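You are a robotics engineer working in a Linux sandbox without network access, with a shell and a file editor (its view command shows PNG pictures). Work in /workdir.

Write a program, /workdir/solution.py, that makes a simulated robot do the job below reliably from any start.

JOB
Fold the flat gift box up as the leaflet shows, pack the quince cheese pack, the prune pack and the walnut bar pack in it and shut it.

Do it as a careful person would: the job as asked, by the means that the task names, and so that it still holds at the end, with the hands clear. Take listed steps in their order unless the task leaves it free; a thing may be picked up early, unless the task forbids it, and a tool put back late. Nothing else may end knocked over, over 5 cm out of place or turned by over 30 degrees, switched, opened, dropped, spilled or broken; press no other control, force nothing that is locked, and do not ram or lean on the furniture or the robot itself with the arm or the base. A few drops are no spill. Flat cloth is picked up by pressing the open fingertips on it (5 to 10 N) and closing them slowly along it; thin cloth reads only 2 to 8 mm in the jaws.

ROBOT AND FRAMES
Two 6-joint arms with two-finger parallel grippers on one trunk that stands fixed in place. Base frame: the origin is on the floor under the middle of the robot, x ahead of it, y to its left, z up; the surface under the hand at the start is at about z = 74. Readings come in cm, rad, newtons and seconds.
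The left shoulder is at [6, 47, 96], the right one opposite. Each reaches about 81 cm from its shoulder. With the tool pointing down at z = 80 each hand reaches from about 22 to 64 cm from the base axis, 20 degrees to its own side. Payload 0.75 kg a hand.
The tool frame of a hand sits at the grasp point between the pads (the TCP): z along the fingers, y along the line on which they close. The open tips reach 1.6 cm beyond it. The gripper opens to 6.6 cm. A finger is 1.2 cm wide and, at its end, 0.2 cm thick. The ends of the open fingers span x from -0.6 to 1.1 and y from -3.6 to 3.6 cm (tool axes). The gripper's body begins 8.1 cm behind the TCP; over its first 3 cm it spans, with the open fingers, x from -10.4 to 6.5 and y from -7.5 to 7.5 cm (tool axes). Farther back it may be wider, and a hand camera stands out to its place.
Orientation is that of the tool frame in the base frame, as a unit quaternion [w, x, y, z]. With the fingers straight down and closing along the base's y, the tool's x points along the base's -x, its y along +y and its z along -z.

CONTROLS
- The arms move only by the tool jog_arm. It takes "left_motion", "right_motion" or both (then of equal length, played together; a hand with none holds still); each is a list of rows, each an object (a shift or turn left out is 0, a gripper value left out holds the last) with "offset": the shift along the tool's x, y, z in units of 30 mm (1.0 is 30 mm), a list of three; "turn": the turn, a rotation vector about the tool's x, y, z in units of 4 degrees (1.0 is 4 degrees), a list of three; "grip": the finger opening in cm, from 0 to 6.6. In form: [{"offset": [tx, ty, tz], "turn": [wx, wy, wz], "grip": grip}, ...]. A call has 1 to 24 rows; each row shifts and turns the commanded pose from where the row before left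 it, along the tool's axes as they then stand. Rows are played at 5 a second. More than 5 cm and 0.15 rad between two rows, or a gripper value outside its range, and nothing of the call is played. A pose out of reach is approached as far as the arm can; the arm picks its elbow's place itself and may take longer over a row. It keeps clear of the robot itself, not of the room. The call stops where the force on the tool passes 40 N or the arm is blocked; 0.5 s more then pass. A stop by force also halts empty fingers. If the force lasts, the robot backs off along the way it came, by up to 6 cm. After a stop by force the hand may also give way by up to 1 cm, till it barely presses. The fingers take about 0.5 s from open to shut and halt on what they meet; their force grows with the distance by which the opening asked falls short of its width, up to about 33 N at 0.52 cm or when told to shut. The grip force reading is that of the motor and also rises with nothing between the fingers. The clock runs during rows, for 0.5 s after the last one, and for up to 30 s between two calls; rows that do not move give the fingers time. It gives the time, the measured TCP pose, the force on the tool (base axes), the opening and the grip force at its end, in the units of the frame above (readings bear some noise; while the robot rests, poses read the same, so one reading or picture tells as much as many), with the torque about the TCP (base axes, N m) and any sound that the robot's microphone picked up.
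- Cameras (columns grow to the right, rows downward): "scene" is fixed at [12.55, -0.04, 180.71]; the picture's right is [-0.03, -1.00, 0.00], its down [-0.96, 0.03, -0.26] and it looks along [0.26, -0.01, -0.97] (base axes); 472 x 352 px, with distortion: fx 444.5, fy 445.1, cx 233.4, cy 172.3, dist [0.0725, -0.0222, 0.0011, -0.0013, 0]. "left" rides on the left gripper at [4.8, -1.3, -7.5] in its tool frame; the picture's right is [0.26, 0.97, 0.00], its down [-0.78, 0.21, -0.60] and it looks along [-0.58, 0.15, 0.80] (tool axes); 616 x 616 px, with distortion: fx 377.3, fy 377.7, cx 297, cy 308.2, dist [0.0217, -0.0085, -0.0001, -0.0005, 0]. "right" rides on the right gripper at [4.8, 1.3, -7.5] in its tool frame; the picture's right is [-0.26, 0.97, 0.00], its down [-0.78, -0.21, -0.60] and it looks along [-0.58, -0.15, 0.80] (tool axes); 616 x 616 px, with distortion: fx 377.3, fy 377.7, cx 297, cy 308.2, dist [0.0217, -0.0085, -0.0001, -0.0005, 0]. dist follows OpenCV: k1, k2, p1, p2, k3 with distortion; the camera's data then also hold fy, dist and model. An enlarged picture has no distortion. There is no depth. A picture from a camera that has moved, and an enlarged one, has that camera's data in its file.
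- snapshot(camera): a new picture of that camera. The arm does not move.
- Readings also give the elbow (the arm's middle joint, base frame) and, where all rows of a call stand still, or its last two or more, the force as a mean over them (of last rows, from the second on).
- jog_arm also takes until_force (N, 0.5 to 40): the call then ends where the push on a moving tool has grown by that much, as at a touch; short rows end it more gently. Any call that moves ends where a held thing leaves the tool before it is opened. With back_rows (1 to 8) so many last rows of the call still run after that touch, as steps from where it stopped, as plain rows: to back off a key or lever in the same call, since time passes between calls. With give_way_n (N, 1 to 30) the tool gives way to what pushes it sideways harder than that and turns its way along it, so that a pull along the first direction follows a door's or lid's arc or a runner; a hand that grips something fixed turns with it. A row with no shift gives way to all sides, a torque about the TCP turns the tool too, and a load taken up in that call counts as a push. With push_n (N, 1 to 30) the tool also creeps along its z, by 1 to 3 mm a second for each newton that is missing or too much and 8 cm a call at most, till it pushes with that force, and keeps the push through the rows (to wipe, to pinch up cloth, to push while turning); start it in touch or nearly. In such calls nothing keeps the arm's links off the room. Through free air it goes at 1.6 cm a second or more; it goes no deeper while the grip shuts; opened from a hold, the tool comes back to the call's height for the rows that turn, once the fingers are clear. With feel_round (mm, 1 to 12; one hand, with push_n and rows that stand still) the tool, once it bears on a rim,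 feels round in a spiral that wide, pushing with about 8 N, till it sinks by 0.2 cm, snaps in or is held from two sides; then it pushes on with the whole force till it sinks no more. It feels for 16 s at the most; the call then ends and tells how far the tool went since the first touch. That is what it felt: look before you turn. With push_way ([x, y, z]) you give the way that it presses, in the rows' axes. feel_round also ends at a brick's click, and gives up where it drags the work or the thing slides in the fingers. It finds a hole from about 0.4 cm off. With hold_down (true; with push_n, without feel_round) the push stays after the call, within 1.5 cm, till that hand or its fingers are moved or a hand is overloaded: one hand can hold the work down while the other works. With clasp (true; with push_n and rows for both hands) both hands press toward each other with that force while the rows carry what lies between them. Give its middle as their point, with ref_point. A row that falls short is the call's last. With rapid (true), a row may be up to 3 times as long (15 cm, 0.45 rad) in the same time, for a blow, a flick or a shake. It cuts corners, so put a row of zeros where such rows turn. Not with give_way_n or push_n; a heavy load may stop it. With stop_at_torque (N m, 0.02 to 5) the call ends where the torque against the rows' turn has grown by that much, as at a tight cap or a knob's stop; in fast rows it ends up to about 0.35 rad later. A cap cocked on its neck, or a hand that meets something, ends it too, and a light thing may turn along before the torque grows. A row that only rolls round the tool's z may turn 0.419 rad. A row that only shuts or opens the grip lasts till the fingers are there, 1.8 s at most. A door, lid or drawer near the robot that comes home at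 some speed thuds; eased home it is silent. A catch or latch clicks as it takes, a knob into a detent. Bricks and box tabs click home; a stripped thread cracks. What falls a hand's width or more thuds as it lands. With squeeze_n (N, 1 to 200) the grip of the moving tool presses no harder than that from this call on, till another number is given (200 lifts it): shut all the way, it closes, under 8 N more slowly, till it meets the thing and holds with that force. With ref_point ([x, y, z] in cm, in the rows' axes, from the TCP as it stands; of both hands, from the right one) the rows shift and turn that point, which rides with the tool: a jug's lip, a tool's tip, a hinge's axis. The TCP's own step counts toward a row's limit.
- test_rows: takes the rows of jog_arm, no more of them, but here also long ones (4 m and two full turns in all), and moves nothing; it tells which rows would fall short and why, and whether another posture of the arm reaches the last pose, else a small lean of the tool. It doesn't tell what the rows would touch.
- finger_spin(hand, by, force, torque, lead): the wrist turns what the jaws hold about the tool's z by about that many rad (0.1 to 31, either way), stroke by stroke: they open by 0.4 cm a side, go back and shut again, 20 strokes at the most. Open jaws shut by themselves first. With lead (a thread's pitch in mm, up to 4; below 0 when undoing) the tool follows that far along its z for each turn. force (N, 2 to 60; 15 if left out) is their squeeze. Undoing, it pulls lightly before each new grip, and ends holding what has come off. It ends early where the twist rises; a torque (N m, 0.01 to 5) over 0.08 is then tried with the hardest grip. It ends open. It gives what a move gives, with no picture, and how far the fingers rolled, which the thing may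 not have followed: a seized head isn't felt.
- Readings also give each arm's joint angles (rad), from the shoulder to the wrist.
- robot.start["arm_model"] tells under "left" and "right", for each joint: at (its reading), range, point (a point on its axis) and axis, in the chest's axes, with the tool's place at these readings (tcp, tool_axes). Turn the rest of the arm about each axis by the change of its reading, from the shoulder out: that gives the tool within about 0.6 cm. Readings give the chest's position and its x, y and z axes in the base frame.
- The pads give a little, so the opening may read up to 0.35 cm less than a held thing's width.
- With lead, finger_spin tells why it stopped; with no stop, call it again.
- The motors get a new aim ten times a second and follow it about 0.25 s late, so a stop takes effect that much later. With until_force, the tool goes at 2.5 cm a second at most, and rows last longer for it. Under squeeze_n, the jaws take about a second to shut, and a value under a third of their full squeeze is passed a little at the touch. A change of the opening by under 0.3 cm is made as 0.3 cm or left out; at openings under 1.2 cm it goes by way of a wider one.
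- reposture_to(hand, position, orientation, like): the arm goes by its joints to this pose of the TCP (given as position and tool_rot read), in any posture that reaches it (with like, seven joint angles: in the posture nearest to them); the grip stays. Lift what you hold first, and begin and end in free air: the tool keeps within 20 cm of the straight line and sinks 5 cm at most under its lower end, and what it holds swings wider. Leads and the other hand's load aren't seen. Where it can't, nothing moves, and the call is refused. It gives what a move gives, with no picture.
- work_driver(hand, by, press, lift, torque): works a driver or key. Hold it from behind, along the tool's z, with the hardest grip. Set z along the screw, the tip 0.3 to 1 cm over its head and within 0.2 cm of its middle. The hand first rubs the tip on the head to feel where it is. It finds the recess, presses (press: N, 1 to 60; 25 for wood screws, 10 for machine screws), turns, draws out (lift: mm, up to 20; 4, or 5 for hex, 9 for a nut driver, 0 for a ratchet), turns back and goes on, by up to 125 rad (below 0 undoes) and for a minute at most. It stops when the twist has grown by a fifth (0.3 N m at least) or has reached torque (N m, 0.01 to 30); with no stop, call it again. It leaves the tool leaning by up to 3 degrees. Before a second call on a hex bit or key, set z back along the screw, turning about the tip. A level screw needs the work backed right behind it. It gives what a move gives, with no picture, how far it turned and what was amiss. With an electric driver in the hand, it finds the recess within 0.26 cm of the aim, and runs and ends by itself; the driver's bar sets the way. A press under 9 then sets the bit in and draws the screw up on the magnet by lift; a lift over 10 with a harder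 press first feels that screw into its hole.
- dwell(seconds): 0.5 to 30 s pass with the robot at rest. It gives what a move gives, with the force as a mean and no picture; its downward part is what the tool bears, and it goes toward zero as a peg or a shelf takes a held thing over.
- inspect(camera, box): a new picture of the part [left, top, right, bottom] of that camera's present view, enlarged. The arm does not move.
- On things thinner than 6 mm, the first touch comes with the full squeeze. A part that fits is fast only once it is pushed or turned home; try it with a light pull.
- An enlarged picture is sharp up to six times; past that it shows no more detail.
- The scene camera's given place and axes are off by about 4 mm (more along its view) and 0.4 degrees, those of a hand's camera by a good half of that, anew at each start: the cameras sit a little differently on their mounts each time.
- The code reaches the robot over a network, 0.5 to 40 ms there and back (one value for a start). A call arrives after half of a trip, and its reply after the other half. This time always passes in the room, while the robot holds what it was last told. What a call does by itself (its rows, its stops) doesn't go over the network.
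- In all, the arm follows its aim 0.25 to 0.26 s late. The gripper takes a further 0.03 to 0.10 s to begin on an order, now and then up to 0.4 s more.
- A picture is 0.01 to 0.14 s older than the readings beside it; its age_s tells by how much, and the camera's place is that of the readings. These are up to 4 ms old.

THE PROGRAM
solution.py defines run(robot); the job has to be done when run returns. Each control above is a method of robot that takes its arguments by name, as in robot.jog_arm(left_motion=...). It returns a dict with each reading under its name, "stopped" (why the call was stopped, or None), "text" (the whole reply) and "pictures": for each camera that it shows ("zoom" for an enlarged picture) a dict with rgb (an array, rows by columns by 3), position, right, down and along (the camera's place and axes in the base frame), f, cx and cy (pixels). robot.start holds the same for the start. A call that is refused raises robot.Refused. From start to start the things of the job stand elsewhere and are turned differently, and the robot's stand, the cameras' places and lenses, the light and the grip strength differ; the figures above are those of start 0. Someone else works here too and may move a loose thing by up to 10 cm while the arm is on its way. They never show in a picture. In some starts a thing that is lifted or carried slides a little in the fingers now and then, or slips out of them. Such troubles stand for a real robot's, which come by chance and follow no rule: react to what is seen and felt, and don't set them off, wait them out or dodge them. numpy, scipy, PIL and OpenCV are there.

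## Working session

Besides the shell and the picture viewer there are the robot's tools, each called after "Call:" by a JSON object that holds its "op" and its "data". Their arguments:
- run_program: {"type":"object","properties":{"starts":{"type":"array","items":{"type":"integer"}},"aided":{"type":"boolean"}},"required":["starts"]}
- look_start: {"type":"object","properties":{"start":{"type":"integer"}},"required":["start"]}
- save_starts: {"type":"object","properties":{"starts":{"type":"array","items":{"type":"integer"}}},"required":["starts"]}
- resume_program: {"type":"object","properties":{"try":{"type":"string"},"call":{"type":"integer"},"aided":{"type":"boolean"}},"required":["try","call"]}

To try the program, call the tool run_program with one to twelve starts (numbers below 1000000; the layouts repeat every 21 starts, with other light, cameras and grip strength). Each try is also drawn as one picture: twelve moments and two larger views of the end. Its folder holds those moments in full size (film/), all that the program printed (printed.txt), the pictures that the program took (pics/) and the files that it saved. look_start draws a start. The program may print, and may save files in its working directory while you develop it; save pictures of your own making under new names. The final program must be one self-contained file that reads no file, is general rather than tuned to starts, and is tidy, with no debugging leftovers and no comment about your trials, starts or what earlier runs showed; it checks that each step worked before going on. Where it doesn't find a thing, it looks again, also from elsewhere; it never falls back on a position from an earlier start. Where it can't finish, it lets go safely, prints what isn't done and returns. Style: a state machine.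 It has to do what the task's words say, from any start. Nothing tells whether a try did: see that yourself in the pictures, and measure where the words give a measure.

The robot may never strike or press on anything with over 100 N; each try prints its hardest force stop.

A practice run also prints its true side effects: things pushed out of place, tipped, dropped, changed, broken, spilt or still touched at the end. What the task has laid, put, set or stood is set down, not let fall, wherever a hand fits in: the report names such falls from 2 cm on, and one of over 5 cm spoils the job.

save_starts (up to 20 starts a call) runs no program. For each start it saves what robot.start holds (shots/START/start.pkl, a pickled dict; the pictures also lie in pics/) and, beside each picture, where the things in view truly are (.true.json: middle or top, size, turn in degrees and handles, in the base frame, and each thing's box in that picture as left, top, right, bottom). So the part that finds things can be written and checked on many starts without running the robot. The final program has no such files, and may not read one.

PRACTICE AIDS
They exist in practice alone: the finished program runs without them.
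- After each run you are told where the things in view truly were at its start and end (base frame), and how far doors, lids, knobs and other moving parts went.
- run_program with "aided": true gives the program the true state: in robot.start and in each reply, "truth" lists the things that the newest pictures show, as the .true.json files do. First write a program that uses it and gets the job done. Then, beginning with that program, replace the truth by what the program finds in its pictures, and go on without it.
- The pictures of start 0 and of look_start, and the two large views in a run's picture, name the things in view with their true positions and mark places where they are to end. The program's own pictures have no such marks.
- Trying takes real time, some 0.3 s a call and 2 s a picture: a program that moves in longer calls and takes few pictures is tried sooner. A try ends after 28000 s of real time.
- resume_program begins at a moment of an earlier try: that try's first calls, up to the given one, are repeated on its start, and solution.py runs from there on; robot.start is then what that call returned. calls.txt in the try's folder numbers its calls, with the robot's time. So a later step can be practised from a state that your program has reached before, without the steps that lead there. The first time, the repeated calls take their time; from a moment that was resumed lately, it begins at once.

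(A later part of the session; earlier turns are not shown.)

```bash
cd /workdir/dev; head -c 29000 job.py
```

```text
X, Y = np.array([1.0, 0, 0]), np.array([0, 1.0, 0])
FRONT_HOLDS = [(0, 3), (0, 1), (2, 3), (0, 5)]
CLEAR_Y, OPEN_TABLE = -23.0, np.array([38.0, -28.0, TABLE])


def leaning(toward, angle):
    """The direction of fingers whose hand leans toward a level direction."""
    c, s = polar(angle)
    return -c * UP - s * unit(toward)


class Job(Arms):
    def __init__(self, robot):
        super().__init__(robot)
        self.holding, self.packs, self.done, self.tries = {}, {}, set(), 0
        self.casts, self.whole = {cam: [] for cam in ('scene', *HANDS)}, None

    # ---- seeing

    def view(self, cam, region=None):
        if region is None:
            pic = self.call('snapshot', camera=cam)['pictures'][cam]
        else:
            pic = self.call('inspect', camera=cam, box=[int(v) for v in region])['pictures']['zoom']
        view = View(pic, cam) if cam == 'scene' else View(pic, cam, self.read_joints(cam), self.read(cam))
        arms = [self.balls(h)[:FINGERS] if h == cam else silhouette(h, self.posture(h), self.opening(h)) for h in HANDS]
        view.screens = np.vstack(arms) + [0, 0, 0, 0.2]
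        self.est.admit(view)
        if len(self.casts[cam]) < 3:
            self.casts[cam] += colour_casts(view, TABLE)
        view.balance(np.median(self.casts[cam] or [0.0]))
        view.screens = np.vstack([view.screens] + [pack.balls() for pack in self.packs.values()])
        return view

    def overhead(self, points):
        """An enlarged scene picture of these points."""
        whole = self.est.admit(self.whole)
        u = whole.project(np.array(points, float))
        size = np.array([whole.w, whole.h])
        half = size * np.clip(np.max((np.ptp(u, axis=0) + 24) / size), 0.17, 1) / 2
        middle = np.clip((u.min(0) + u.max(0)) / 2, half, size - half)
        return self.view('scene', np.r_[middle - half, middle + half])

    def look(self, views, **seek):
        """Updates the estimate from these views; the folds in seek are sought between two angles."""
        views = [self.view(w) if isinstance(w, str) else w for w in views]
        best = None
        for slack, reaches in ((0.08, (20, 12, 8, 5, 4, 3)), (0.7, (60, 40, 25, 15, 8, 5, 3))):
            est = copy.deepcopy(self.est)
            est.loosen(slack, 2 * slack)
            x = est.fit(views, reaches, skip=[k for name in seek for k in BELOW[name]])[0] if seek else est.x
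            for name, angle in est.scan(views, x, seek).items():
                est.expect(4, **{name: angle})
                x[est.index(name)] = angle
            est.x, est.C, share, good = est.fit(views, (8, 5, 4, 3) if seek else reaches, x)
            if best is None or good > 1.2 * best[1] + 5:
                best = share, good, est
            if share > 0.6:
                break
        share, good, est = best
        if share > 0.25:
            self.est = est
        self.seen('+'.join(w.cam[0] for w in views) + ('*' if slack > .5 else ''), share, good)
        return share

    def confirm(self, h, **seek):
        """Looks from a hand before it touches the box; a plan is void once the box has gone elsewhere."""
        before = self.est.box().p
        share = self.look([h], **seek)
        if share < 0.3:
            share = self.look([self.overhead(self.corners())])
        if share < 0.3 or np.linalg.norm(self.est.box().p - before) > 2.5:
            raise Setback('the box is not where it was')

    def angle(self, name):
        return self.est.x[self.est.index(name)]

    # ---- aims in the box's frame

    def place(self, point, z, y, grip, at=(0, 0, TIP), force=(0, 0, 0)):
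        """The aim that puts the tool's point `at` on a point of the box's frame, whose heights count from the table."""
        box = self.est.box()
        R = box.R @ tool(z, y)
        return Aim(box.p - UP * CARD / 2 + box.R @ np.array(point, float) - R @ np.array(at, float), R, grip, box.R @ np.array(force, float), at)

    def against(self, name, angles, point, z, y, grip, finger=0, depth=1.2, push=0.0, clear=0.0):
        """The aim at which a finger (0: both) touches a panel's outer face, reaching past a point of its edge."""
        Rp, tp = panel_frames(dict(self.est.box().ang, **angles))[name]
        R, at = tool(z, y), np.array([0, finger * grip / 2, TIP])
        tip = Rp @ [*point, 0] + tp + depth * R[:, 2]
        pts = (tip + (finger_edges(grip, (finger,) if finger else (1, -1)) - at) @ R.T - tp) @ Rp
        over = pts[inside(PANELS[name][3], pts[:, 0], pts[:, 1]), 2]
        tip = tip - Rp[:, 2] * ((over.max() if len(over) else 0) + CARD / 2 + clear)
        return self.place(tip + UP * CARD / 2, z, y, grip, at, Rp[:, 2] * push)

    def toward_shoulder(self, h, point):
        box = self.est.box()
        return unit(((MIRROR[h] @ SHOULDER - box.p) @ box.R - np.array([point[0], point[1], 0])) * [1, 1, 0])

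    def presses(self, h, spots, leans=(25, 35, 15, 45)):
        """Aims for pressing on the base with both fingertips, the handier ones first."""
        for lean in leans:
            for swing in (0, 30, -30, 60, -60):
                for spot in spots:
                    toward = rot(UP, swing) @ self.toward_shoulder(h, spot)
                    grip = 2.5 if abs(spot[1]) < 9 and self.angle('near_be') > 45 else 5.0
                    yield self.place([*spot, CARD + 0.6 * polar(lean)[1]], leaning(toward, lean), np.cross(toward, UP), grip)

    def rank(self, h, options, way, spots, enough, folds, moves):
        """For each move of the box: the room of the first option whose way has enough, that option, and a press for the other hand."""
        box, presses = self.est.box().bent(folds), {}
        best, picks = np.full(len(moves[0]), -9.0), [(None, None)] * len(moves[0])
        for option in options:
            room, balls = swept(h, way(*option), self.room, box, moves)
            room = np.minimum(room, enough)
            if spots is not None and (room > best).any():
                where = tuple(spots(*option))
                presses[where] = presses.get(where) or list(self.beside(OTHER[h], where, box, moves))
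                choices = ((np.minimum(own, gap(balls, filled) - 0.3), press) for own, filled, press in presses[where])
            else:
                choices = [(room, None)]
            for left, press in choices:
                both = np.minimum(room, left)
                for i in np.flatnonzero(both > best):
                    best[i], picks[i] = both[i], (option, press)
                if (best >= room).all():
                    break
            if (best >= enough).all():
                break
        return best, picks

    def choose(self, h, options, way, spots=None, enough=1.0, least=-1.0, folds=()):
        best, picks = self.rank(h, options, way, spots, enough, folds, STAY)
        return (best[0], *picks[0]) if best[0] > least else (best[0], None, None)

    def handiest(self, h, options, way):
        option = self.choose(h, options, way)[1]
        if option is None:
            raise Setback('the box is out of reach')
        return option

    def beside(self, g, spots, box, moves):
        for press in self.presses(g, spots):
            own, filled = swept(g, [press, press.moved(UP * 6)], self.room, box, moves)
            shanks = np.delete(filled[:FINGERS], [0, FINGERS // 2], 0)
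            yield np.minimum(own, box_gap(shanks, box) + 0.3), filled, press

    def corners(self):
        Rs, ts = self.est.box().frames()
        return np.array([t + R @ [*c, 0] for R, t, panel in zip(Rs, ts, PANELS.values()) for c in panel[3]])

    def standing(self, moves, footing):
        """How well the box stands after each move; at the points `footing`, a fingertip must not come down on the table's edge."""
        room = self.room.box_gap(moved_by(moves, self.corners()))
        if footing is not None:
            inland = moved_by(moves, [self.est.box().point('base', *point) for point in footing])[:, :, 0] - self.room.near_edge
            room = np.minimum(room, np.maximum(inland.min(1) - 0.2, -inland.max(1) - 0.9))
        return room

    def best_place(self, wish, h, options, way, spots, footing, folds):
        """The place for the box that leaves the hands most room and is near the wish, and that room."""
        here, places = self.est.x[PLACE].copy(), np.vstack([[*wish, 0], self.room.places()])
        turns = np.array([Rz(yaw) for yaw in places[:, 2]])
        moves = turns, places * [1, 1, 0] - turns @ [*wish, 0]
        self.est.x[PLACE] = places[0]
        rooms = np.minimum(self.rank(h, options, way, spots, 1.8, folds, moves)[0], self.standing(moves, footing))
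        self.est.x[PLACE] = here
        best = 1 + np.argmax((rooms - 0.05 * np.linalg.norm((places - places[0]) * [1, 0.7, 15], axis=1))[1:])
        return places[best], rooms[best]

    def arrange(self, wish, h, options, way, spots=None, footing=None, folds=()):
        """Chooses an option and a press; where the hands have too little room, first slides the box to a better place."""
        best = None
        for attempt in range(5):
            room, option, press = self.choose(h, options, way, spots, 1.3, folds=folds)
            room = min(room, self.standing(STAY, footing)[0], self.est.box().p[1] - self.room.least_y + 2.5)
            log('   choose', h, round(room, 1), option, '' if press is None else f1(np.r_[(press.p + press.R[:, 2] * TIP - self.est.box().p) @ self.est.box().R, press.R[:, 2] @ self.est.box().R]))
            if room < 0.9 and best is None:
                best = self.best_place(wish, h, options, way, spots, footing, folds)
                log('   place', f1(best[0], 2), round(best[1], 1))
            if room >= 0.9 or room > max(-0.3, min(0.9, best[1] - 0.4) - 0.2 * attempt):
                return option, press
            if best[1] < -0.3:
                break
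            (self.carry_box if 'front' in self.done else self.drag)(*best[0])
        raise Setback('the hands have no room')

    def bear(self, h, press, force):
        """Lowers a hand onto its aim until it presses about this hard, going by how the force's reading grows."""
        self.go({h: [press.moved(UP * 1.2)]}, step=2)
        idle, sent = self.last[h + '_force'][2], (force - 5) / 2
        for _ in range(4):
            self.go({h: [press.moved(0, force=-sent * UP)]})
            lack = force + idle - self.last[h + '_force'][2]
            self.show(f'bear {force} sent {sent:.0f} idle {idle:.0f}', h)
            if lack < 2:
                break
            sent += min(lack / 2 + 1, 5)
        self.holding[h] = self.aim[h]
        if self.miss(h)[2] > 1.1:
            raise Setback('the pressing fingers did not get down')

    def hold(self, h, press, force):
        before = self.est.box().p
        self.travel(h, press.moved(UP * 6))
        self.confirm(h)
        self.bear(h, press.moved(self.est.box().p - before), force)

    def wipe(self, ways, force):
        """Leads pressing hands along their ways, pulling as hard as the friction of what they slide demands."""
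        pulls = {h: 0.7 * force * (way[-1].p - way[0].p) / max(1.5, np.linalg.norm(way[-1].p - way[0].p)) for h, way in ways.items()}
        self.play({h: [a.moved(0, force=a.force + pulls[h] * min(1, i / 4)) for i, a in enumerate(way)] for h, way in ways.items()})
        self.show('wiped', 'both')
        self.play({h: [self.aim[h].moved(-self.miss(h) * [1, 1, 0], force=self.aim[h].force)] for h in ways})
        self.aim.update({h: way[-1] for h, way in ways.items()})
        self.show('dragged', 'both')

    def let_go(self, h):
        if self.holding.pop(h, None) is None:
            return
        a = self.aim[h]
        if a.grip == 0:
            self.go({h: [a.moved(0, 4.0)] * 2 + [self.backed(a.moved(0, 4.0), 6.5)]}, step=2)
        else:
            self.go({h: [a.moved(0, force=np.maximum(a.force, 0) * UP), a.moved(UP * 6)]}, step=2)

    def withdraw(self):
        """Takes both hands out of the scene camera's view, the working one first."""
        for h in sorted(HANDS, key=lambda h: h in self.holding):
            self.let_go(h)
            if np.linalg.norm(self.aim[h].p - self.home(h).p) > 1:
                self.travel(h, self.home(h))

    def survey(self, **seek):
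        self.withdraw()
        before = copy.deepcopy(self.est)
        share = self.look([self.overhead(self.corners())], **seek)
        if share < 0.5:
            first, self.est = self.est, before
            self.find(range(-40, 41, 2))
            if self.look([self.overhead(self.corners())], **seek) < share:
                self.est = first

    def find(self, turns):
        self.whole = self.view('scene')
        place, score = find_box(self.whole, self.est.box(), turns)
        log('   find', f1(place, 2), round(float(score), 2))
        if score < 0.25:
            raise Setback('the box is not in sight')
        for i, sd in enumerate((1.5, 1.5, 0.04)):
            self.est.reset(i, place[i], sd)

    def braced(self, h, force, line):
        """The holding aim of the other hand, set against a push of this one along a line of the box."""
        a, line = self.holding[OTHER[h]], self.est.box().R @ line
        return a.moved(0, force=a.force - 0.4 * (force @ line) * line)

    # ---- folding

    def edge_aim(self, edge, lean, flip, tilt, angle, push=0.0, lift=0.0, out=0.0, high=0.0):
        """The outer fingertip on a flat panel's edge as it swings up, pushing toward its crease."""
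        crease, outward, length, along, skew = edge
        c, s = polar(angle)
        radial, tangent = c * outward + s * UP, c * UP - s * outward
        z = -UP - outward * tand(tilt) - along * tand(lean)
        point = crease + (length + out) * radial + UP * (0.05 + 0.6 * polar(abs(lean))[1] * 0.5 + high)
        return self.place(point, z, flip * outward, 6.6, (0, flip * 3.3, TIP), lift * tangent - push * (radial - skew))

    def prise_way(self, edge, lean, flip, top, tilt=8):
        def aim(*args, **kw):
            return self.edge_aim(edge, lean, flip, tilt, *args, **kw)
        return [aim(0, out=0.8, high=6), aim(0, out=1.0), aim(top), aim(top - 10, out=1.5)]

    def touch_down(self, h, aim):
        """Sets a fingertip on the table outside a flat panel's edge; gives how much higher than thought the table is there."""
        self.travel(h, aim(0, out=0.9, high=6))
        self.confirm(h)
        self.go({h: [aim(0, out=0.9, high=1.5)]})
        self.est.loosen(0.1, 0.3)
        self.look([h])
        self.go({h: [aim(0, out=0.7, high=0.5), aim(0, lift=-5.5, out=0.7)]})
        self.show('down', h)
        return self.miss(h)[2]

    def prise(self, h, edge, lean, flip, top, tilt=8, lift=3.5):
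        """Lifts a flat panel by the friction of a fingertip that pushes on its edge."""
        def aim(*args, high=0.0, **kw):
            return self.edge_aim(edge, lean, flip, tilt, *args, high=high + level, **kw)
        def lead(aims):
            self.play({h: aims, g: [self.braced(h, a.force, edge[1]) for a in aims]})
        g, level, push = OTHER[h], 0.0, 12 + min(self.tries, 2)
        level = self.touch_down(h, aim)
        lead([aim(0, 0, -3, out=0.7), aim(0, 0, -3, out=0.2), aim(0, 3, -3), aim(0, 5, -3)])
        lead([aim(0, 8, -3), aim(0, push, -2)])
        self.show('in', 'both')
        lead([aim(a, np.interp(a, [20, 45], [push, 8]), lift * min(1, a / 22)) for a in top * np.linspace(0, 1, 24) ** 1.5])
        self.show('up', h)
        miss = self.miss(h) @ self.est.box().R
        if miss @ edge[1] < -1.5:
            raise Setback('the fingertip has slipped off the edge')
        lag = -miss @ (polar(top)[0] * UP - polar(top)[1] * edge[1])
        if lag > 0.9:
            lead(self.between(self.aim[h], [aim(top, 8, lift + min(4, 2.5 * lag))], step=0.5) * 2)
            self.show('more', h)
        self.holding[g] = self.holding[g].moved(0, force=0.6 * self.holding[g].force)
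        self.go({h: [aim(top, out=0.3), aim(top - 10, out=1.5)], g: [self.holding[g]]})
        self.est.loosen(0.4, 1.5)

    def side_push(self, name, place, lean, flip, angle, **kw):
        """The outer finger on a side or a wing, to push it over inward."""
        s, crease, edge = -PANELS[name][2][1], PANELS[name][1][0], max(PANELS[name][3], key=lambda c: abs(c[0]))[0]
        depth = min(1.2 + max(0, angle - 90) / 65, abs(edge - crease) * polar(min(angle, 90))[1] - 0.3)
        z = -UP - s * X * tand(10) - Y * tand(lean)
        return self.against(name, {name: angle, 'back': 0, 'lid': 0}, (edge, place), z, flip * s * X, np.interp(angle, [25, 70], [6.6, 3.6]), flip,
                            max(depth, 0.3), **kw)

    def lay_over(self, h, name, option, start, top, force, tolerance):
        """Pushes a side or a wing far over and holds it there, so that it springs back no farther than upright."""
        def push(angle, **kw):
            return self.side_push(name, *option, angle, **kw)
        outward = self.est.box().R @ X * -PANELS[name][2][1]
        self.go({h: [push(start).moved(outward * 1.3 + UP * 3), push(start).moved(outward * 1.0)]})
        self.settle(h, 0.25)
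        self.show('beside', h)
        self.go({h: [push(start)] + [push(b, push=min(2.5, (b - start) / 10)) for b in np.linspace(start, 134, 20)]})
        for _ in range(4):
            self.go({h: [push(top, push=force)]}, step=0.5)
            self.show('over', h)
            short = self.miss(h)[2]
            if short < tolerance or force > 16:
                break
            force += min(4, 1 + 5 * (short - tolerance))
        self.dwell(10)
        self.show('held', h)
        self.go({h: [push(b) for b in np.linspace(top, 80, 10)] + [push(80).moved(UP * 5)]})
        self.est.loosen(0.3, 1)
        self.est.expect(8, **{name: 0.59 * top})

    def fold_side(self, name, h='left'):
        s, prised, start, top = 1 if name == 'far' else -1, 60, 17, 153
        def edge(place):
            return np.array([s * 8.65, place, 0]), s * X, 5.07, Y, -0.35 * Y if s > 0 else 0.3 * UP
        def way(place, lean, flip):
            pushes = [self.side_push(name, place, lean, flip, a) for a in (start, 90, top)]
            return self.prise_way(edge(place), lean, flip, prised) + [pushes[0].moved(self.est.box().R @ X * s)] + pushes[1:]
        options = [(place, lean, flip) for lean in (4, 10, 0, -6) for place in (0, 3, -3, 6, -6) for flip in (-s, s)]
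        option, press = self.arrange((35 if s > 0 else 40, 4), h, options, way, lambda place, *_: [(-s * d, place + e) for e in (0, -2) for d in (2, 4)],
                                    [(s * 14.4, -6), (s * 14.4, 3)])
        self.hold(OTHER[h], press, 22 if self.angle(name) < 30 else 13)
        if self.angle(name) < 30:
            self.prise(h, edge(option[0]), *option[1:], prised)
            self.est.expect(8, **{name: 25})
            self.look([h])
        else:
            self.travel(h, self.side_push(name, *option, start).moved(self.est.box().R @ X * s * 1.3 + UP * 8))
            self.confirm(h)
        self.lay_over(h, name, option, start, top, 11.0 if s > 0 else 7.5, 0.5)
        self.est.expect(8, **{name + '_fe': -12, name + '_be': -12})
        self.survey(**{name: (0, 105)})

    def pinch(self, name, angles, point, inward, flip, grip):
        """The aim whose fingertips lie on both faces of a panel at this point of the blank, pointing along `inward`."""
        Rp, tp = panel_frames(dict(self.est.box().ang, **angles))[name]
        aim = self.place(Rp @ [*point, 0][:3] + tp + UP * CARD / 2, Rp @ [*inward, 0], flip * Rp[:, 2], grip)
        aim.folds = angles
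        return aim

    @staticmethod
    def backed(a, distance):
        return a.moved(-a.R[:, 2] * distance)

    def shut(self, h, a):
        self.play({h: [a.moved(0, 0.0)] * 3})
        if not 0.03 < self.opening(h) < 0.6:
            raise Setback('the card is not between the fingers')

    def fold_ear(self, name):
        """Turns an ear far in by a pinch, so that it springs back to a right angle; a back ear must end clear of the back wall."""
        side, h, top = PANELS[name][0], *(('right', 150) if name.endswith('fe') else ('left', 157))
        s, e, a = (1 if side == 'far' else -1), SIDE[h], self.angle(name)
        def aim(flip, angle, grip=0.0, lean=90):
            return self.pinch(name, {name: angle, side: lean}, (s * 11.7, e * 13.1), (-s, 0), flip, grip)
        def astride(flip):
            upright, leant = aim(flip, a, 4.0), aim(flip, a, 4.0, self.angle(side))
            return upright.moved(leant.p - upright.p)
        def way(flip):
            return [astride(flip)] + [aim(flip, b) for b in np.linspace(a, top, 6)]
        def spots(_):
            return [(0, 19), (0, 23), (-3, 19)] if h == 'right' else [(0, -14), (0, -17), (-3, -14)]
        (flip,), press = self.arrange((34 if s > 0 else 38, 4), h, [(1,), (-1,)], way, None if 'front' in self.done else spots)
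        if press is None:
            self.clamp(lambda grasp: [grasp])
        else:
            self.hold(OTHER[h], press, 9)
        self.travel(h, self.backed(astride(flip), 4))
        self.confirm(h, **{name: (a - 36, a + 36)} if self.tries else {})
        a, rest = self.angle(name), 0.595 * top
        self.go({h: [self.backed(astride(flip), 4), astride(flip)]}, step=1.5)
        self.settle(h, 0.3)
        self.shut(h, self.aim[h])
        self.show('shut', h)
        self.go({h: [aim(flip, b) for b in np.linspace(a, top, 22)]}, turn=7)
        self.show('ear', h)
        if np.linalg.norm(self.miss(h)) > 1.5:
            raise Setback('the ear has not turned in')
        self.dwell(9)
        self.go({h: [aim(flip, b) for b in np.linspace(top, rest + 2, 9)]}, turn=7)
        loose = aim(flip, rest, 2.0)
        self.go({h: [loose, loose, self.backed(loose, 4)]})
        self.est.loosen(0.5, 1.5)
        self.est.expect(3, **{side: 88, name: rest - 1})
        self.survey()

    def top_pinch(self, flip, front, top, grip=0.0):
        return self.pinch('top', {'front': front, 'top': top}, (0, -14.36), (0, 1), flip, grip)

    def raise_front(self, h='right'):
        edge = np.array([0, -14.93, 0]), -Y, 4.79, X, 0 * UP
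        def held(flip, front, grip=0.0):
            return self.pinch('inner', {'front': front, 'top': 0, 'inner': np.interp(front, [0, 70, 92], [55, 5, -18])}, (0, -17.9), (0, 1), flip, grip)
        def way(flip):
            later = [self.backed(self.top_pinch(-flip, 47, 12, 3.5), 7), self.top_pinch(-flip, 20, 100)]
            return self.prise_way(edge, 0, flip, 64, 25) + [held(-flip, a) for a in (0, 45, 92)] + later
        (flip,), press = self.arrange((35, 4), h, [(1,), (-1,)], way, lambda _: FRONT_HOLDS)
        self.hold(OTHER[h], press, 21)
        self.est.expect(3, front=0, top=0, inner=0)
        self.prise(h, edge, 0, flip, 64, 25)
        self.est.expect(6, inner=24)
        self.look([h])
        shut, frame = held(-flip, 0), self.est.box().R
        under = shut.moved(-shut.R[:, 1] * flip * 1.35, 3.0)
        def low(y, z, force=0.0):
            return self.place([0, y, z], shut.R[:, 2] @ frame, shut.R[:, 1] @ frame, 3.0, (0, flip * 1.5, TIP), -force * UP)
        self.go({h: [low(-21.2, 2.0), low(-20.8, 0.3, 1), low(-19.0, 0.4), under]}, step=1)
        self.show('under', h)
        self.play({h: [shut.moved(-shut.R[:, 1] * flip * (g / 2 - 0.15), g) for g in (2.2, 1.3)]})
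        self.shut(h, shut)
        self.show('shut', h)
        self.go({h: [held(-flip, a) for a in np.linspace(0, 92, 20)]})
        self.show('front up', h)
        self.dwell(5)
        self.go({h: [held(-flip, a) for a in np.linspace(92, 60, 5)] + [held(-flip, 60, 3.0)] * 2 + [self.backed(held(-flip, 60, 3.0), 4)]})
        self.est.loosen(0.3, 1)
        self.est.expect(3, front=46, top=3, inner=10)
        self.survey(front=(0, 90))

    def crease_top(self, h='right'):
        """Bends the crease at the front wall's top, with the pads over the narrow strip beyond it."""
        held = self.top_pinch
        def astride(flip):
            return held(flip, self.angle('front'), self.angle('top') + self.angle('inner') / 2, 3.5)
        def way(flip):
            return [self.backed(astride(flip), 7), astride(flip), held(flip, 35, 50), held(flip, 20, 100)]
        (flip,), press = self.arrange((35, 4), h, [(1,), (-1,)], way, lambda _: FRONT_HOLDS)
        self.hold(OTHER[h], press, 12)
        self.travel(h, self.backed(astride(flip), 7))
        self.confirm(h)
        self.go({h: [self.backed(astride(flip), 3)]})
        self.look([h])
        self.go({h: [astride(flip)]}, step=1)
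        self.settle(h)
        a = self.angle('front')
        self.shut(h, astride(flip))
        self.show('shut', h)
        self.go({h: [held(flip, np.interp(b, [0, 100], [a, 20]), b) for b in np.linspace(10, 50, 8)]})
        self.show('top', h)
        self.go({h: [held(flip, np.interp(b, [0, 100], [a, 20]), b) for b in np.linspace(50, 100, 8)]})
        self.show('top', h)
        self.dwell(5)
        loose = held(flip, 40, 65, 3.5)
        self.go({h: [held(flip, 40, 65), loose, loose, self.backed(loose, 7)]})
        self.est.loosen(0.3, 1)
        self.est.expect(5, front=38, top=48, inner=13)
        self.look([h])

    def roll_front(self, h='right'):
        """Rolls the inner wall over with one finger while the other keeps the front wall upright, then squeezes the two and draws it down."""
        front, top, inner = (self.angle(name) for name in ('front', 'top', 'inner'))
        def on(flip, angles, tilt, push=0.0, clear=0.0):
            Rp, tp = panel_frames(dict(zip(('front', 'top', 'inner'), angles)))['inner']
            point = Rp @ [0, -18.4, -0.3 - clear] + tp + UP * CARD / 2
            grip = (point[1] + 9.5) / polar(tilt)[0] if angles[0] == 90 else 6.0
            return self.place(point, -UP + Y * tand(tilt), flip * Y, grip, (0, flip * grip / 2, TIP), push * Rp[:, 2])
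        def behind(flip, front, tilt, clear=0.0):
            Rp, tp = panel_frames({'front': front})['front']
            return self.place(Rp @ [0, -13.0, -0.2 - clear] + tp, -UP + Y * tand(tilt), flip * Y, 6.2, (0, -flip * 3.1, TIP), 3 * (not clear) * Rp[:, 2])
        def squeeze(flip, grip, height=0.6, out=0.0):
            return self.place([0, grip / 2 - 9.31 - out, height], -UP, flip * Y, grip)
        def rising(flip):
            if top + inner > 90:
                return [behind(flip, front, 55, 1.5), behind(flip, front, 55), behind(flip, (front + 90) / 2, 42), behind(flip, 90, 28)]
            return [on(flip, (front, top, inner), 35, clear=2.2), on(flip, (front, top, inner), 35),
                    on(flip, (72, top + 5, inner + 4), 35, 1), on(flip, (90, top + 8, inner + 6), 35, 1.5)]
        def rolling(flip):
            return [on(flip, (90, 78, max(35, inner + 6)), 25 if inner < 40 else 10, 3), on(flip, (90, 88, max(55, inner + 10)), 3, 3)]
        (flip,), press = self.arrange((35, 4), h, [(1,), (-1,)], lambda f: (rising(f) if front < 78 else []) + rolling(f) + [squeeze(f, 1.0)], lambda _: FRONT_HOLDS)
        if OTHER[h] not in self.holding:
            self.hold(OTHER[h], press, 12)
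        if front < 78:
            self.travel(h, self.backed(rising(flip)[0], 3))
            if self.tries:
                self.confirm(h)
            self.go({h: rising(flip)[:1]})
            self.settle(h, 0.3)
            self.go({h: rising(flip)[1:]}, step=0.6, turn=3)
            self.show('upright', h)
            self.go({h: rolling(flip)}, step=0.6, turn=3)
            self.show('bend', h)
            if self.miss(h)[2] > 2:
                raise Setback('the inner wall has caught on the ears')
        else:
            self.travel(h, squeeze(flip, 4.4, 8, 1.0))
            self.confirm(h)
            self.go({h: [squeeze(flip, 4.4, 1.5, 1.0)]}, step=1)
        self.go({h: [squeeze(flip, 3.4)]}, step=0.6)
        self.show('low', h)
        self.play({h: [squeeze(flip, g, z) for g, z in ((2.8, 0.7), (2.2, 1.0), (1.7, 1.5), (1.3, 2.0)) for _ in range(2)]})
        self.est.expect(4, front=52, top=52, inner=60)
        for gently in (8, 11, 14, 9):
            self.play({h: [squeeze(flip, 1.0, 2.3).moved(0, 0.0)] * 4}, squeeze_n=200)
            self.show(f'squeeze {self.fine()}', h)
            if not 0.5 < self.opening(h) < 1.9:
                raise Setback('the inner wall has not rolled in')
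            down = [(2.3, 0)] * 3 + [(2.0, 0.5), (1.7, 1), (1.4, 1.2), (1.1, 1.2), (0.9, 1.2), (0.9, 1.2)]
            self.play({h: [squeeze(flip, 1.0, z).moved(0, 0.0, -f * min(gently, 10) * UP) for z, f in down]}, squeeze_n=gently)
            self.show(f'pushed {gently} {self.fine()} {self.last[h + "_grasp_force"]}', h)
            if self.clicks:
                break
            if self.opening(h) > 1.0:
                self.play({h: [squeeze(flip, 1.0, z).moved(0, 0.0) for z in (0.9, 0.9, 0.9, 1.3, 1.3)]}, squeeze_n=200)
                self.show(f'low squeeze {self.fine()}', h)
            self.play({h: [squeeze(flip, 1.0, z).moved(0, 1.5) for z in (0
```

```bash
cd /workdir/dev; tail -c +29001 job.py
```

```text
.9, 0.9, 1.6, 2.3)]})
        self.go({h: [squeeze(flip, 1.0, 0.9).moved(0, 3.0)] * 2 + [squeeze(flip, 1.0, 7.5).moved(0, 3.0)]}, squeeze_n=200)
        self.show(f'rolled {self.fine()}', h)
        self.est.loosen(0.3, 1)

    def seat_tabs(self, h='right'):
        """Presses on the double wall's top, over both tabs."""
        def aim(flip, lean, height, force=0.0):
            return self.place([0, -8.45, height], leaning(-Y, lean), flip * X, 6.6, force=-force * UP)
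        flip, lean = self.handiest(h, [(f, a) for a in (0, 5) for f in (1, -1)], lambda f, a: [aim(f, a, 5.4)])
        self.travel(h, aim(flip, lean, 8.5))
        self.look([h])
        self.go({h: [aim(flip, lean, 6.2)]})
        self.settle(h)
        self.go({h: [aim(flip, lean, 5.5, 4)]})
        self.go({h: [aim(flip, lean, 5.5, 10)]})
        self.dwell(2)
        self.show('seat ' + self.fine(), h)
        self.go({h: [aim(flip, lean, 5.6), aim(flip, lean, 9)]})
        self.est.expect(2, top=84, inner=96)

    def clamp(self, carry, h='right'):
        """Takes the box by its double wall; gives the aims that `carry` makes of the grasp."""
        def grasp(slant, flip):
            c, n = polar(slant)
            return self.pinch('front', {}, (0, -10.8, 0.33), (n, c), flip, 4.5)
        if h in self.holding and self.holding[h].grip == 0:
            return carry(self.holding[h])
        self.let_go(h)
        option = self.handiest(h, [(a, f) for a in (10, 25, 0, -15) for f in (1, -1)], lambda *o: [grasp(*o)] + carry(grasp(*o))[3::4])
        self.travel(h, self.backed(grasp(*option), 6.5))
        self.confirm(h)
        self.go({h: [grasp(*option)]}, step=1.5)
        self.settle(h)
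        self.play({h: [grasp(*option).moved(0, 0.0, -2 * UP)] * 3})
        self.show('clamp', h)
        self.holding[h] = self.aim[h]
        if not 0.5 < self.opening(h) < 1.3:
            raise Setback('the double wall is not between the fingers')
        return carry(self.aim[h])

    def tipped(self, a, tilts):
        """The aims of a hand that holds the box and tips it about its front edge."""
        box, aims = self.est.box(), []
        pivot = box.p + box.R @ [0, -9.31, -CARD / 2]
        for tilt in tilts:
            turn = rot(box.R @ X, tilt)
            aims.append(Aim(pivot + turn @ (a.p - pivot), turn @ a.R, a.grip, a.force))
            aims[-1].folds = {'tilt': tilt}
        return aims

    def slid(self, a, place, n=21):
        """The aims of a hand that takes the box along to a place."""
        box, aims = self.est.box(), []
        for t in np.linspace(0, 1, n):
            turn = Rz((place[2] - box.yaw) * t)
            aims.append(Aim(box.p + turn @ (a.p - box.p) + t * np.array([*(place[:2] - box.p[:2]), 0]), turn @ a.R, a.grip, a.force))
            aims[-1].folds = None
        return aims

    def carry_box(self, *place):
        self.withdraw()
        self.go({'right': self.clamp(lambda a: self.slid(a, place))})
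        self.holding['right'] = self.aim['right']
        self.est.x[PLACE] = place
        self.est.loosen(0.7, 2)
        self.survey()

    def guide(self, name, point, slants, stages, rest, h='left', tilt=0):
        """Pinches a part of the lid and leads it through stages of the folds' angles, holds it at the last, and lets it go at rest."""
        def aim(slant, flip, angles, grip=0.0):
            c, n = polar(slant)
            return self.pinch(name, angles, (point[0], point[1] + angles.get('pull', 0)), (n, -c), flip, grip)
        def path(slant, flip, marks, n):
            ends = list(itertools.accumulate([{**self.est.box().ang, 'tilt': tilt, 'pull': 0}] + marks, lambda a, b: {**a, **b}))
            return [aim(slant, flip, {k: a[k] + (b[k] - a[k]) * t for k in a}) for a, b in zip(ends, ends[1:]) for t in np.linspace(0, 1, n + 1)[1:]]
        def way(slant, flip):
            return [self.backed(aim(slant, flip, {'tilt': tilt}, 5.0), 6)] + path(slant, flip, stages + [rest], 3)
        (slant, flip), _ = self.arrange((37, -3), h, [(a, f) for a in slants for f in (1, -1)], way)
        g = OTHER[h]
        if tilt or g not in self.holding:
            tipping = self.clamp(lambda a: self.tipped(a, np.linspace(0, tilt, 13)))
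        if tilt:
            self.play({g: tipping})
            self.est.tilt = tilt
            self.est.expect(3, back=self.angle('back'))
            self.show('tipped', g)
        self.travel(h, self.backed(aim(slant, flip, {}, 5.5), 6))
        self.confirm(h)
        self.go({h: [aim(slant, flip, {}, 5.5)]}, step=1.5)
        self.shut(h, self.aim[h])
        self.show('shut', h)
        aims = path(slant, flip, stages + [rest], 12)
        if tilt:
            self.play({h: aims[:12], g: tipping[-2::-1]})
            self.est.tilt, aims = 0.0, aims[12:]
            self.show('level', 'both')
        self.go({h: aims[:-12]}, turn=7)
        self.show(name, h)
        self.dwell(6)
        loose = aims[-1].moved(0, 4.0)
        self.go({h: aims[-12:] + [loose, loose, self.backed(loose, 7)]}, turn=7)
        self.est.loosen(0.3, 1)
        self.est.expect(5, **{name: rest.get(name, self.angle(name)) for name in HINGES if name in ('back', 'lid', *rest)})

    def raise_back(self):
        stages = [{'tilt': 0, 'back': max(33, self.angle('back') + 20)}, {'back': 90, 'lid': 5, 'pull': 0.5 + 0.4 * self.tries}]
        self.guide('flap', (0, 33.3), (15, 0, 30), stages, {'back': 36, 'lid': -1, 'pull': 0}, tilt=20)
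        self.survey(back=(3, 51), lid=(-6, 30))

    def fold_wing(self, name, top=115):
        s = 1 if name == 'far_wing' else -1
        self.guide(name, (s * 11.0, 27.2), (-20 * s, -35 * s, -10 * s), [{name: top}], {name: 0.58 * top})
        self.survey(**{name: (0, 90)})

    def crease_wing(self, name, h='left'):
        """Lays a wing over onto the lid, which the other hand holds down."""
        outward, top = self.est.box().R @ X * -PANELS[name][2][1], 156 + 3 * self.tries
        def way(*o):
            aims = [self.side_push(name, *o, a) for a in (60, 90, top)]
            for a in aims:
                a.folds = {'back': 0, 'lid': 0}
            return [aims[0].moved(outward * 1.2 + UP * 5)] + aims
        options = [(place, lean, flip) for lean in (15, 25, 5) for place in (24, 26, 22) for flip in (1, -1)]
        option, press = self.arrange((37, -4), h, options, way, lambda *_: [(0, 16), (0, 15), (-2, 15), (2, 15)], folds={'back': 0, 'lid': 0})
        self.hold(OTHER[h], press, 13)
        back = self.angle('back')
        self.est.expect(2, back=0, lid=0)
        self.travel(h, way(*option)[0])
        self.confirm(h)
        self.lay_over(h, name, option, min(self.angle(name), 80), top, 3.5, 0.1)
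        self.est.expect(4, back=back)
        self.survey(**{name: (50, 110)})

    def fold_flap(self, top=120):
        self.guide('flap', (0, 33.3), (15, 30, 0), [{'back': 20, 'flap': 60}, {'back': 10, 'flap': top}], {'back': 20, 'flap': 0.58 * top})
        self.survey(flap=(0, 90))

    def drag(self, x, y, yaw):
        """Slides the box under pressing fingertips to another place; it takes both hands to turn it."""
        box = self.est.box()
        def carried(a, t):
            turn = Rz((yaw - box.yaw) * t)
            p = box.p + turn @ (a.p - box.p) + t * np.array([x - box.p[0], y - box.p[1], 0])
            return Aim(p, turn @ a.R, a.grip, a.force)
        def press_for(h, spots):
            best = 0.0, None
            for press in self.presses(h, spots, (15, 25, 35, 45)):
                (room,), filled = swept(h, [press], self.room, box)
                shanks = np.delete(filled[:FINGERS], [0, FINGERS // 2], 0)
                room = min(room, box_gap(shanks, box) + 0.3, *swept(h, [carried(press, t) for t in (0, 0.5, 1)], self.room)[0])
                best = max(best, (room, press), key=lambda b: b[0])
                if best[0] >= 1:
                    break
            return best[1]
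        lid_flat, front_flat = abs(self.angle('back')) + abs(self.angle('lid')) < 8, self.angle('front') < 8
        presses = {'right': press_for('right', [(0, -14), (-3, -14)] if front_flat else [(0, -2), (-3, -2)]), 'left': press_for('left', [(0, 22), (-3, 22)]) if lid_flat else None}
        if None in presses.values():
            yaw = box.yaw
            presses = next(({h: a} for h in HANDS if (a := press_for(h, [(0, 0), (-3, 3 * SIDE[h])]))), None)
            if presses is None:
                raise Setback('neither hand can slide the box')
        for h, press in presses.items():
            self.hold(h, press, 7)
        self.wipe({h: [carried(self.aim[h], t) for t in np.linspace(0, 1, 21)] for h in presses}, 7)
        self.est.x[PLACE] = x, y, yaw
        self.est.loosen(1, 3)
        self.survey()

    def stand_lid(self, h='left', tilt=12):
        """Pushes the lid up from behind, so that it comes to rest nearly upright."""
        def aim(swing, flip, back, lid, tipped=0, **kw):
            pitch = np.interp(back + lid, [20, 128], [28, 55])
            z = rot(UP, swing) @ [0, -polar(pitch)[0], -polar(pitch)[1]]
            folds = {'back': back, 'lid': lid, 'tilt': tipped}
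            a = self.against('lid', folds, (0, 29.6), z, flip * np.cross(z, UP), 0.0, 0, 0.0, **kw)
            a.folds = folds
            return a
        def start(*o):
            return aim(*o, self.angle('back'), self.angle('lid'), tilt, clear=1.5)
        def way(*o):
            return [start(*o).moved(self.est.box().R @ [0, 5, 1]), start(*o), aim(*o, 55, 0), aim(*o, 90, 38)]
        option, _ = self.arrange((37, -3), h, [(a, f) for a in (0, 15, 30) for f in (-1, 1)], way)
        tipping = self.clamp(lambda a: self.tipped(a, np.linspace(0, tilt, 6)))
        self.play({OTHER[h]: tipping})
        self.est.tilt = tilt
        self.travel(h, way(*option)[0])
        self.go({h: [start(*option), aim(*option, self.angle('back'), 0, tilt)]})
        self.show('under', h)
        self.play({OTHER[h]: tipping[::-1]})
        self.est.tilt = 0.0
        rise = [aim(*option, a, 0, push=0.5) for a in np.linspace(self.angle('back') + 2 * tilt, 90, 14)]
        self.go({h: rise + [aim(*option, 90, a, push=0.7) for a in np.linspace(0, 38, 7)]}, turn=7)
        self.show('stood', h)
        self.dwell(8)
        self.go({h: [aim(*option, 90 - 48 * t, 38 - 22 * t) for t in np.linspace(0, 1, 10)] + [aim(*option, 42, 16, clear=5)]}, turn=7)
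        self.est.expect(4, back=42, lid=16)
        self.survey(back=(0, 70))

    # ---- packing

    def floor(self, place):
        box = self.est.box()
        within = place is not None and (np.abs((np.r_[place, 0] - box.p) @ box.R)[:2] < 8.6).all()
        return TABLE + CARD * within

    def sight(self, name, view, near=None, within=13.0):
        def allowed(P):
            close = True if near is None else np.linalg.norm(P[:, :2] - near.p[:2], axis=1) < within + 4
            return (P[:, 0] > self.room.near_edge - 2) & (P[:, 0] < 68) & (np.abs(P[:, 1]) < 60) & close
        pack, share = find_pack(view, name, self.floor, allowed)
        self.seen_pack(name, view, pack, share)
        if share > 0.7:
            self.packs[name] = pack
        return pack, share

    def locate(self, name, h='right'):
        """Finds a pack in the scene picture, with both hands out of the way, or else from a hand."""
        self.withdraw()
        self.packs.pop(name, None)
        self.whole = self.view('scene')
        pack, _ = self.sight(name, self.whole)
        if pack is not None and self.sight(name, self.overhead(pack.corners(3)), pack, 4)[1] > 0.7:
            return self.packs[name]
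        for spot in ([] if pack is None else [pack.p[:2]]) + [self.est.box().p[:2], (36, -34), (50, -24), (34, -16)]:
            above = self.vantage(h, spot)
            if above is not None:
                self.travel(h, above)
                if self.sight(name, self.view(h))[1] > 0.7:
                    return self.packs[name]
        raise Setback(f'the {name} pack is not in sight')

    def vantage(self, h, spot):
        """An aim from which the hand's camera looks down on a spot of the table."""
        outward = unit((np.r_[spot, 0] - MIRROR[h] @ SHOULDER) * [1, 1, 0])
        aims = [Aim(np.r_[spot, 94] - outward * d, tool(leaning(-outward, lean), np.cross(UP, outward)), 6.6) for d, lean in ((6, 0), (12, 15), (20, 30))]
        _, option, _ = self.choose(h, [(a,) for a in aims], lambda a: [a], least=0.5)
        return option and option[0]

    def grasp(self, pack, style, grip, lift=0.0):
        """The aim astride a pack: the hand may lean along it and roll a little about it."""
        lean, roll, flip = style
        along = Rz(pack.yaw) @ X
        R = rot(along, roll) @ tool(leaning(along, lean), flip * np.cross(UP, along))
        middle = pack.p + UP * (pack.size[2] - 0.9 + 0.4 * abs(polar(lean)[1]) + 2.4 * abs(polar(roll)[1]) + lift)
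        return Aim(middle - R[:, 2] * 0.8, R, grip)

    def transfer(self, pack, goal, style, turns):
        """The aims that carry a pack to its goal, no higher than other packs and the box demand."""
        box, aims, (lean, roll, flip) = self.est.box(), [], style
        turn = (goal.yaw - pack.yaw + math.pi / 2) % math.pi - math.pi / 2 + turns * math.pi
        for t in np.linspace(0, 1, 2 + int(max(np.linalg.norm(goal.p - pack.p) / 2, abs(turn) / 0.13))):
            there = Pack(pack.name, *(pack.p + t * (goal.p - pack.p))[:2], pack.yaw + t * turn, TABLE, pack.size)
            free = np.linalg.norm(np.maximum(np.abs((there.p - box.p) @ box.R)[:2] - 9.3, 0)) - 5
            lift = np.clip(9.5 - free, 3.6, 7.6) if self.angle('far') > 45 else 3.6
            aims.append(self.grasp(there, (lean, roll * (1 - t), flip), 0.0, lift))
        return aims, Pack(pack.name, *goal.p[:2], pack.yaw + turn, goal.p[2], pack.size)

    def astride(self, pack, style, lift=0.0):
        return self.grasp(pack, style, min(6.6, pack.size[1] + (2.0 if pack.p[2] == TABLE else 1.3)), lift)

    def approach(self, name, style, wary, h='right'):
        """Brings the open hand down over a pack; False if the pack is seen to lie elsewhere by now."""
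        known = self.packs[name]
        hover = self.astride(known, style, 9)
        self.travel(h, hover.moved(hover.R[:, 0] * 2))
        pack, share = self.sight(name, self.view(h), known)
        if share <= 0.7:
            self.locate(name)
        if share <= 0.7 or np.linalg.norm(pack.p - known.p) > 2.5:
            return False
        pack.yaw = known.yaw + (pack.yaw - known.yaw + math.pi / 2) % math.pi - math.pi / 2
        self.go({h: [self.astride(pack, style, 3)]})
        self.settle(h, 0.25)
        close, _ = self.sight(name, self.view(h), pack)
        self.packs[name] = pack
        if wary and (close is None or np.linalg.norm(close.p - pack.p) > 1.0):
            self.go({h: [self.astride(pack, style, 9)]})
            self.locate(name)
            return False
        return True

    def pick(self, name, style, h='right'):
        pack = self.packs[name]
        self.go({h: [self.astride(pack, style)]}, step=1.5)
        self.play({h: [self.grasp(pack, style, 0.0)] * 6}, squeeze_n=15)
        self.show('grasp', h)
        if abs(self.opening(h) - pack.size[1] + 0.1) > 0.45 + abs(style[1]) / 50:
            raise Setback(f'the {name} pack is not between the fingers')
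        self.carrying = True
        return self.packs.pop(name)

    def handling(self, pack, goal, h='right'):
        """The style of grasp, and the half turns, with which a pack can be carried to a goal; None if there is none."""
        def way(style, turns):
            aims, end = self.transfer(pack, goal, style, turns)
            ends = [aims[-1], self.grasp(end, (style[0], 0, style[2]), 6.0)]
            return [self.grasp(pack, style, 6.6, 9), self.grasp(pack, style, 6.6)] + aims[::3] + ends
        styles = sorted(itertools.product(range(-36, 37, 12), range(-16, 17, 8), (1, -1)), key=lambda s: abs(s[0]) + 2.6 * abs(s[1]))
        room, option, _ = self.choose(h, list(itertools.product(styles, (0, 1, -1))), way, enough=1.2, least=-0.3)
        log('   pack', pack.name, room, option)
        return option

    def rake(self, name):
        """Slides a pack that no grasp reaches toward the open table, under pressing fingertips."""
        pack, box = self.packs[name], self.est.box()
        others = [other for other in self.packs.values() if other is not pack]
        def free(shift):
            there = Pack(name, *(pack.p + shift)[:2], pack.yaw, TABLE, pack.size)
            return (self.room.on_table(there.p[None] - 2 * X) and box_gap(there.balls(), box) > min(0.3, box_gap(pack.balls(), box) - 0.2)
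                    and not any(other.covers(there.corners(), 0.3).any() for other in others))
        def press(lean, heading, flip):
            toward = np.array([*polar(heading), 0])
            R = tool(leaning(toward, lean), flip * np.cross(toward, UP))
            return Aim(pack.p + UP * (pack.size[2] + 0.6 * polar(lean)[1]) - R[:, 2] * TIP, R, 2.0)
        shifts = sorted((d * np.array([*polar(a), 0]) for a in range(0, 360, 30) for d in (5, 9)), key=lambda s: np.linalg.norm(pack.p + s - OPEN_TABLE))
        for shift, h in itertools.product([s for s in shifts if free(s) and free(s / 2)][:6], ('right', 'left')):
            options = list(itertools.product((15, 30, 45), range(0, 360, 30), (1, -1)))
            _, option, _ = self.choose(h, options, lambda *o: [press(*o).moved(UP * 6), press(*o), press(*o).moved(shift)], least=0.3)
            if option is not None:
                log('   rake', h, f1(shift), option)
                self.travel(h, press(*option).moved(UP * 6))
                self.bear(h, press(*option), 5)
                self.wipe({h: [self.aim[h].moved(shift * t, force=self.aim[h].force) for t in np.linspace(0, 1, 13)]}, 5)
                return
        raise Setback(f'the {name} pack is out of reach')

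    def move_pack(self, name, goal_of, h='right'):
        for attempt in range(6):
            option = self.handling(self.packs[name], goal_of())
            if option is None:
                self.rake(name)
                self.locate(name)
            elif self.approach(name, option[0], wary=attempt < 3):
                break
        else:
            raise Setback(f'the {name} pack is out of reach')
        aims, goal = self.transfer(self.pick(name, option[0]), goal_of(), *option)
        style = option[0][0], 0, option[0][2]
        self.go({h: aims}, turn=8)
        if goal.p[2] > TABLE:
            self.packs[name] = Pack(name, *goal.p[:2], goal.yaw, TABLE + 7.6)
            self.look([h])
            aims, goal = self.transfer(goal, goal_of(), style, 0)
        self.go({h: [aims[-1], self.grasp(goal, style, 0.0, 3)]})
        self.settle(h, 0.25)
        self.go({h: [self.grasp(goal, style, 0.0, 0.5), self.grasp(goal, style, 0.0).moved(0, force=-2 * UP)]}, step=1)
        self.show('down', h)
        self.carrying, self.packs[name] = False, goal
        loose = self.grasp(goal, style, goal.size[1] + 0.9)
        self.play({h: [loose] * 3}, squeeze_n=200)
        self.go({h: [loose.moved(UP * 5), self.grasp(goal, style, 6.6, 9)]})
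        del self.packs[name]
        if self.sight(name, self.view(h), goal)[1] <= 0.7:
            self.locate(name)

    def berth(self, name):
        x, y, turn = {'quince': (3.3, 3.5, 90), 'prune': (-3.4, 2.9, 90), 'walnut': (2.8, -4.0, 0)}[name]
        box = self.est.box()
        return Pack(name, *(box.p + box.R @ [x, y, 0])[:2], box.yaw + math.radians(turn), TABLE + CARD)

    def parking(self, name):
        """The nearest free place for a pack that is clear of where the box is folded."""
        pack = self.packs[name]
        others = [other for other in self.packs.values() if other is not pack]
        spots = [Pack(name, x, y, yaw, TABLE, pack.size) for x in range(29, 55) for y in range(-46, -26) for yaw in (pack.yaw, 0.0, math.pi / 2)]
        spots.sort(key=lambda spot: np.linalg.norm(spot.p - pack.p) + 2 * (spot.yaw != pack.yaw))
        for gap_to_others, spot in itertools.product((1.5, 0.3), spots):
            if (spot.corners()[:, 1].max() < CLEAR_Y - 1.5 and self.room.on_table(spot.corners(1)) and self.room.leaflet_gap(spot.balls()) > 6
                    and not any(spot.crowds(other, gap_to_others) for other in others)):
                return spot
        raise Setback('there is no free place on the table')

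    def packed(self, name):
        """Whether a pack lies flat inside the box's walls."""
        pack, box = self.packs[name], self.est.box()
        return pack.size[2] < 3 and (np.abs((pack.corners() - box.p) @ box.R)[:, :2] < [8.1, 8.6]).all()

    # ---- shutting

    def tuck(self, flip, lid, flap, force=0.0):
        """One fingertip on the flap and the other on the lid, astride the crease between them."""
        frames = panel_frames({'back': 89, 'lid': lid, 'flap': flap})
        (Rl, _), (Rf, tf) = frames['lid'], frames['flap']
        z, y = np.array([0, polar(55)[0], -polar(55)[1]]), np.array([0, polar(55)[1], polar(55)[0]])
        reach = (3.0 * y @ -Rl[:, 2] + CARD / 2 * (Rf[:, 2] @ Rl[:, 2] - 1)) / (Rf[:, 1] @ Rl[:, 2])
        point = Rf @ [0, 31.3 + reach, -CARD / 2] + tf + 3.0 * y + UP * CARD / 2
        a = self.place(point, z, flip * y, 3.0, (0, flip * 1.5, TIP), force * z)
        a.folds = {'back': 89, 'lid': lid, 'flap': flap}
        return a

    def lid_press(self, flip, lid, pitch, grip, force=0.0):
        """The rear fingertip on the lid, near its front edge."""
        Rl, tl = panel_frames({'back': 89, 'lid': lid})['lid']
        z, y = np.array([0, polar(pitch)[0], -polar(pitch)[1]]), np.array([0, polar(pitch)[1], polar(pitch)[0]])
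        return self.place(Rl @ [0, 28.9, -CARD / 2] + tl + UP * CARD / 2, z, flip * y, grip, (0, flip * grip / 2, TIP), -force * UP)

    def block(self, flip, push=0.0, clear=0.0):
        """Both fingertips behind the back wall."""
        return self.against('back', {'back': 90}, (0, 13.0), leaning(Y, 30), flip * X, 6.6, 0, 0.0, push, clear)

    def lower_lid(self):
        def aim(flip, back, lid, **kw):
            a = self.against('lid', {'back': back, 'lid': lid}, (0, np.interp(lid, [38, 68], [27, 23.5])), leaning(Y, np.interp(back + lid, [50, 158], [50, 25])), flip * X, 4.0, 0, 0.0, **kw)
            a.folds = {'back': back, 'lid': lid}
            return a
        def rest():
            return self.angle('back'), self.angle('lid')
        (flip,), _ = self.arrange((37, -3), 'left', [(1,), (-1,)], lambda f: [aim(f, *rest(), clear=5), aim(f, *rest()), aim(f, 90, 38), aim(f, 90, 68)])
        self.travel('left', aim(flip, *rest(), clear=5))
        self.confirm('left')
        self.settle('left', 0.3)
        self.go({'left': [aim(flip, *np.array(rest()) * (1 - t) + t * np.array([90, 30]), push=0.5) for t in np.linspace(0, 1, 14)]}, turn=7)
        self.show('upright', 'left')
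        self.go({'left': [aim(flip, 90, a, push=1.0) for a in np.linspace(30, 68, 16)]})
        self.settle('left', 0.3)
        self.show('lower', 'left')
        self.est.loosen(0.5, 1.5)
        self.est.expect(3, back=88, lid=68)

    def tuck_flap(self):
        flip, = self.handiest('right', [(1,), (-1,)], lambda f: [self.tuck(f, 68, 66), self.tuck(f, 84, 95), self.lid_press(f, 91, 85, 5.0)])
        self.travel('right', self.backed(self.tuck(flip, self.angle('lid'), self.angle('flap')), 6))
        self.look(['right'])
        lid, flap = self.angle('lid'), self.angle('flap')
        self.go({'right': [self.backed(self.tuck(flip, lid, flap), 0.3)]}, step=1.5)
        self.settle('right')
        self.show('astride', 'both')
        side = 1 if self.aim['left'].R[:, 1] @ self.est.box().R[:, 0] > 0 else -1
        self.go({'left': [self.aim['left'].moved(UP * 2), self.block(side, clear=2).moved(UP * 5), self.block(side, clear=1.2)]})
        self.settle('left')
        self.go({'left': [self.block(side, clear=-0.3)]})
        self.show('behind', 'both')
        steps = np.linspace(0, 1, 10)
        for deeper in (0, 0.5, 1.0):
            def tuck(*args):
                a = self.tuck(flip, *args)
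                return a.moved(self.est.box().R @ Y * deeper, force=a.force)
            self.go({'right': [tuck(lid + (71 - lid) * t, flap + (104 - flap) * t, 2 * t) for t in steps]})
            self.settle('right')
            self.show('tucked', 'both')
            self.go({'right': [tuck(71 + 8 * t, 104 - 2 * t, 2) for t in steps[::2]] + [tuck(79 + 5 * t, 102 - 8 * t, 2) for t in steps[::2]]})
            self.show('lowered', 'both')
            if self.miss('right')[2] < 1.0:
                break
            lid, flap = 73, 94
        self.play({'right': [self.lid_press(flip, 84 + 2 * t, 55 + 30 * t, 3.0 + 0.4 * round(5 * t), 2) for t in steps]})
        self.show('pivoted', 'both')
        self.go({'right': [self.lid_press(flip, 91, 85, 5.0, 6)]}, step=0.5)
        self.show('pressed', 'both')
        self.dwell(10)
        self.go({'right': [self.lid_press(flip, 90, 85, 5.0), self.lid_press(flip, 90, 85, 5.0).moved(UP * 6)],
                 'left': [self.block(side, clear=1.5), self.block(side, clear=2.0).moved(UP * 6)]})
        self.show('off', 'both')
        self.est.loosen(0.3, 1)
        self.est.expect(2, back=88, lid=91, flap=88, far_wing=92, near_wing=92, far=89, near=89, far_be=89, near_be=89)
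        self.survey()

    def flush(self, h='right'):
        """Whether the box keeps within the outline of a shut one, seen from above and from its side."""
        views = [self.overhead(Pack('box', *self.est.x[PLACE], TABLE, SHUT_SIZE).corners(5))]
        aims = [self.place([-d, -4, 16], -UP, Y, 6.6) for d in (11, 8, 5)]
        _, option, _ = self.choose(h, [(a,) for a in aims], lambda a: [a], least=0.5)
        if option is not None:
            self.travel(h, *option)
            views.append(self.view(h))
            self.withdraw()
        self.look(views)
        strays = [stray_card(self.est.admit(view), self.est.box(), self.room.open_top()) for view in views]
        log('   stray', strays)
        return max(strays) < 10
```

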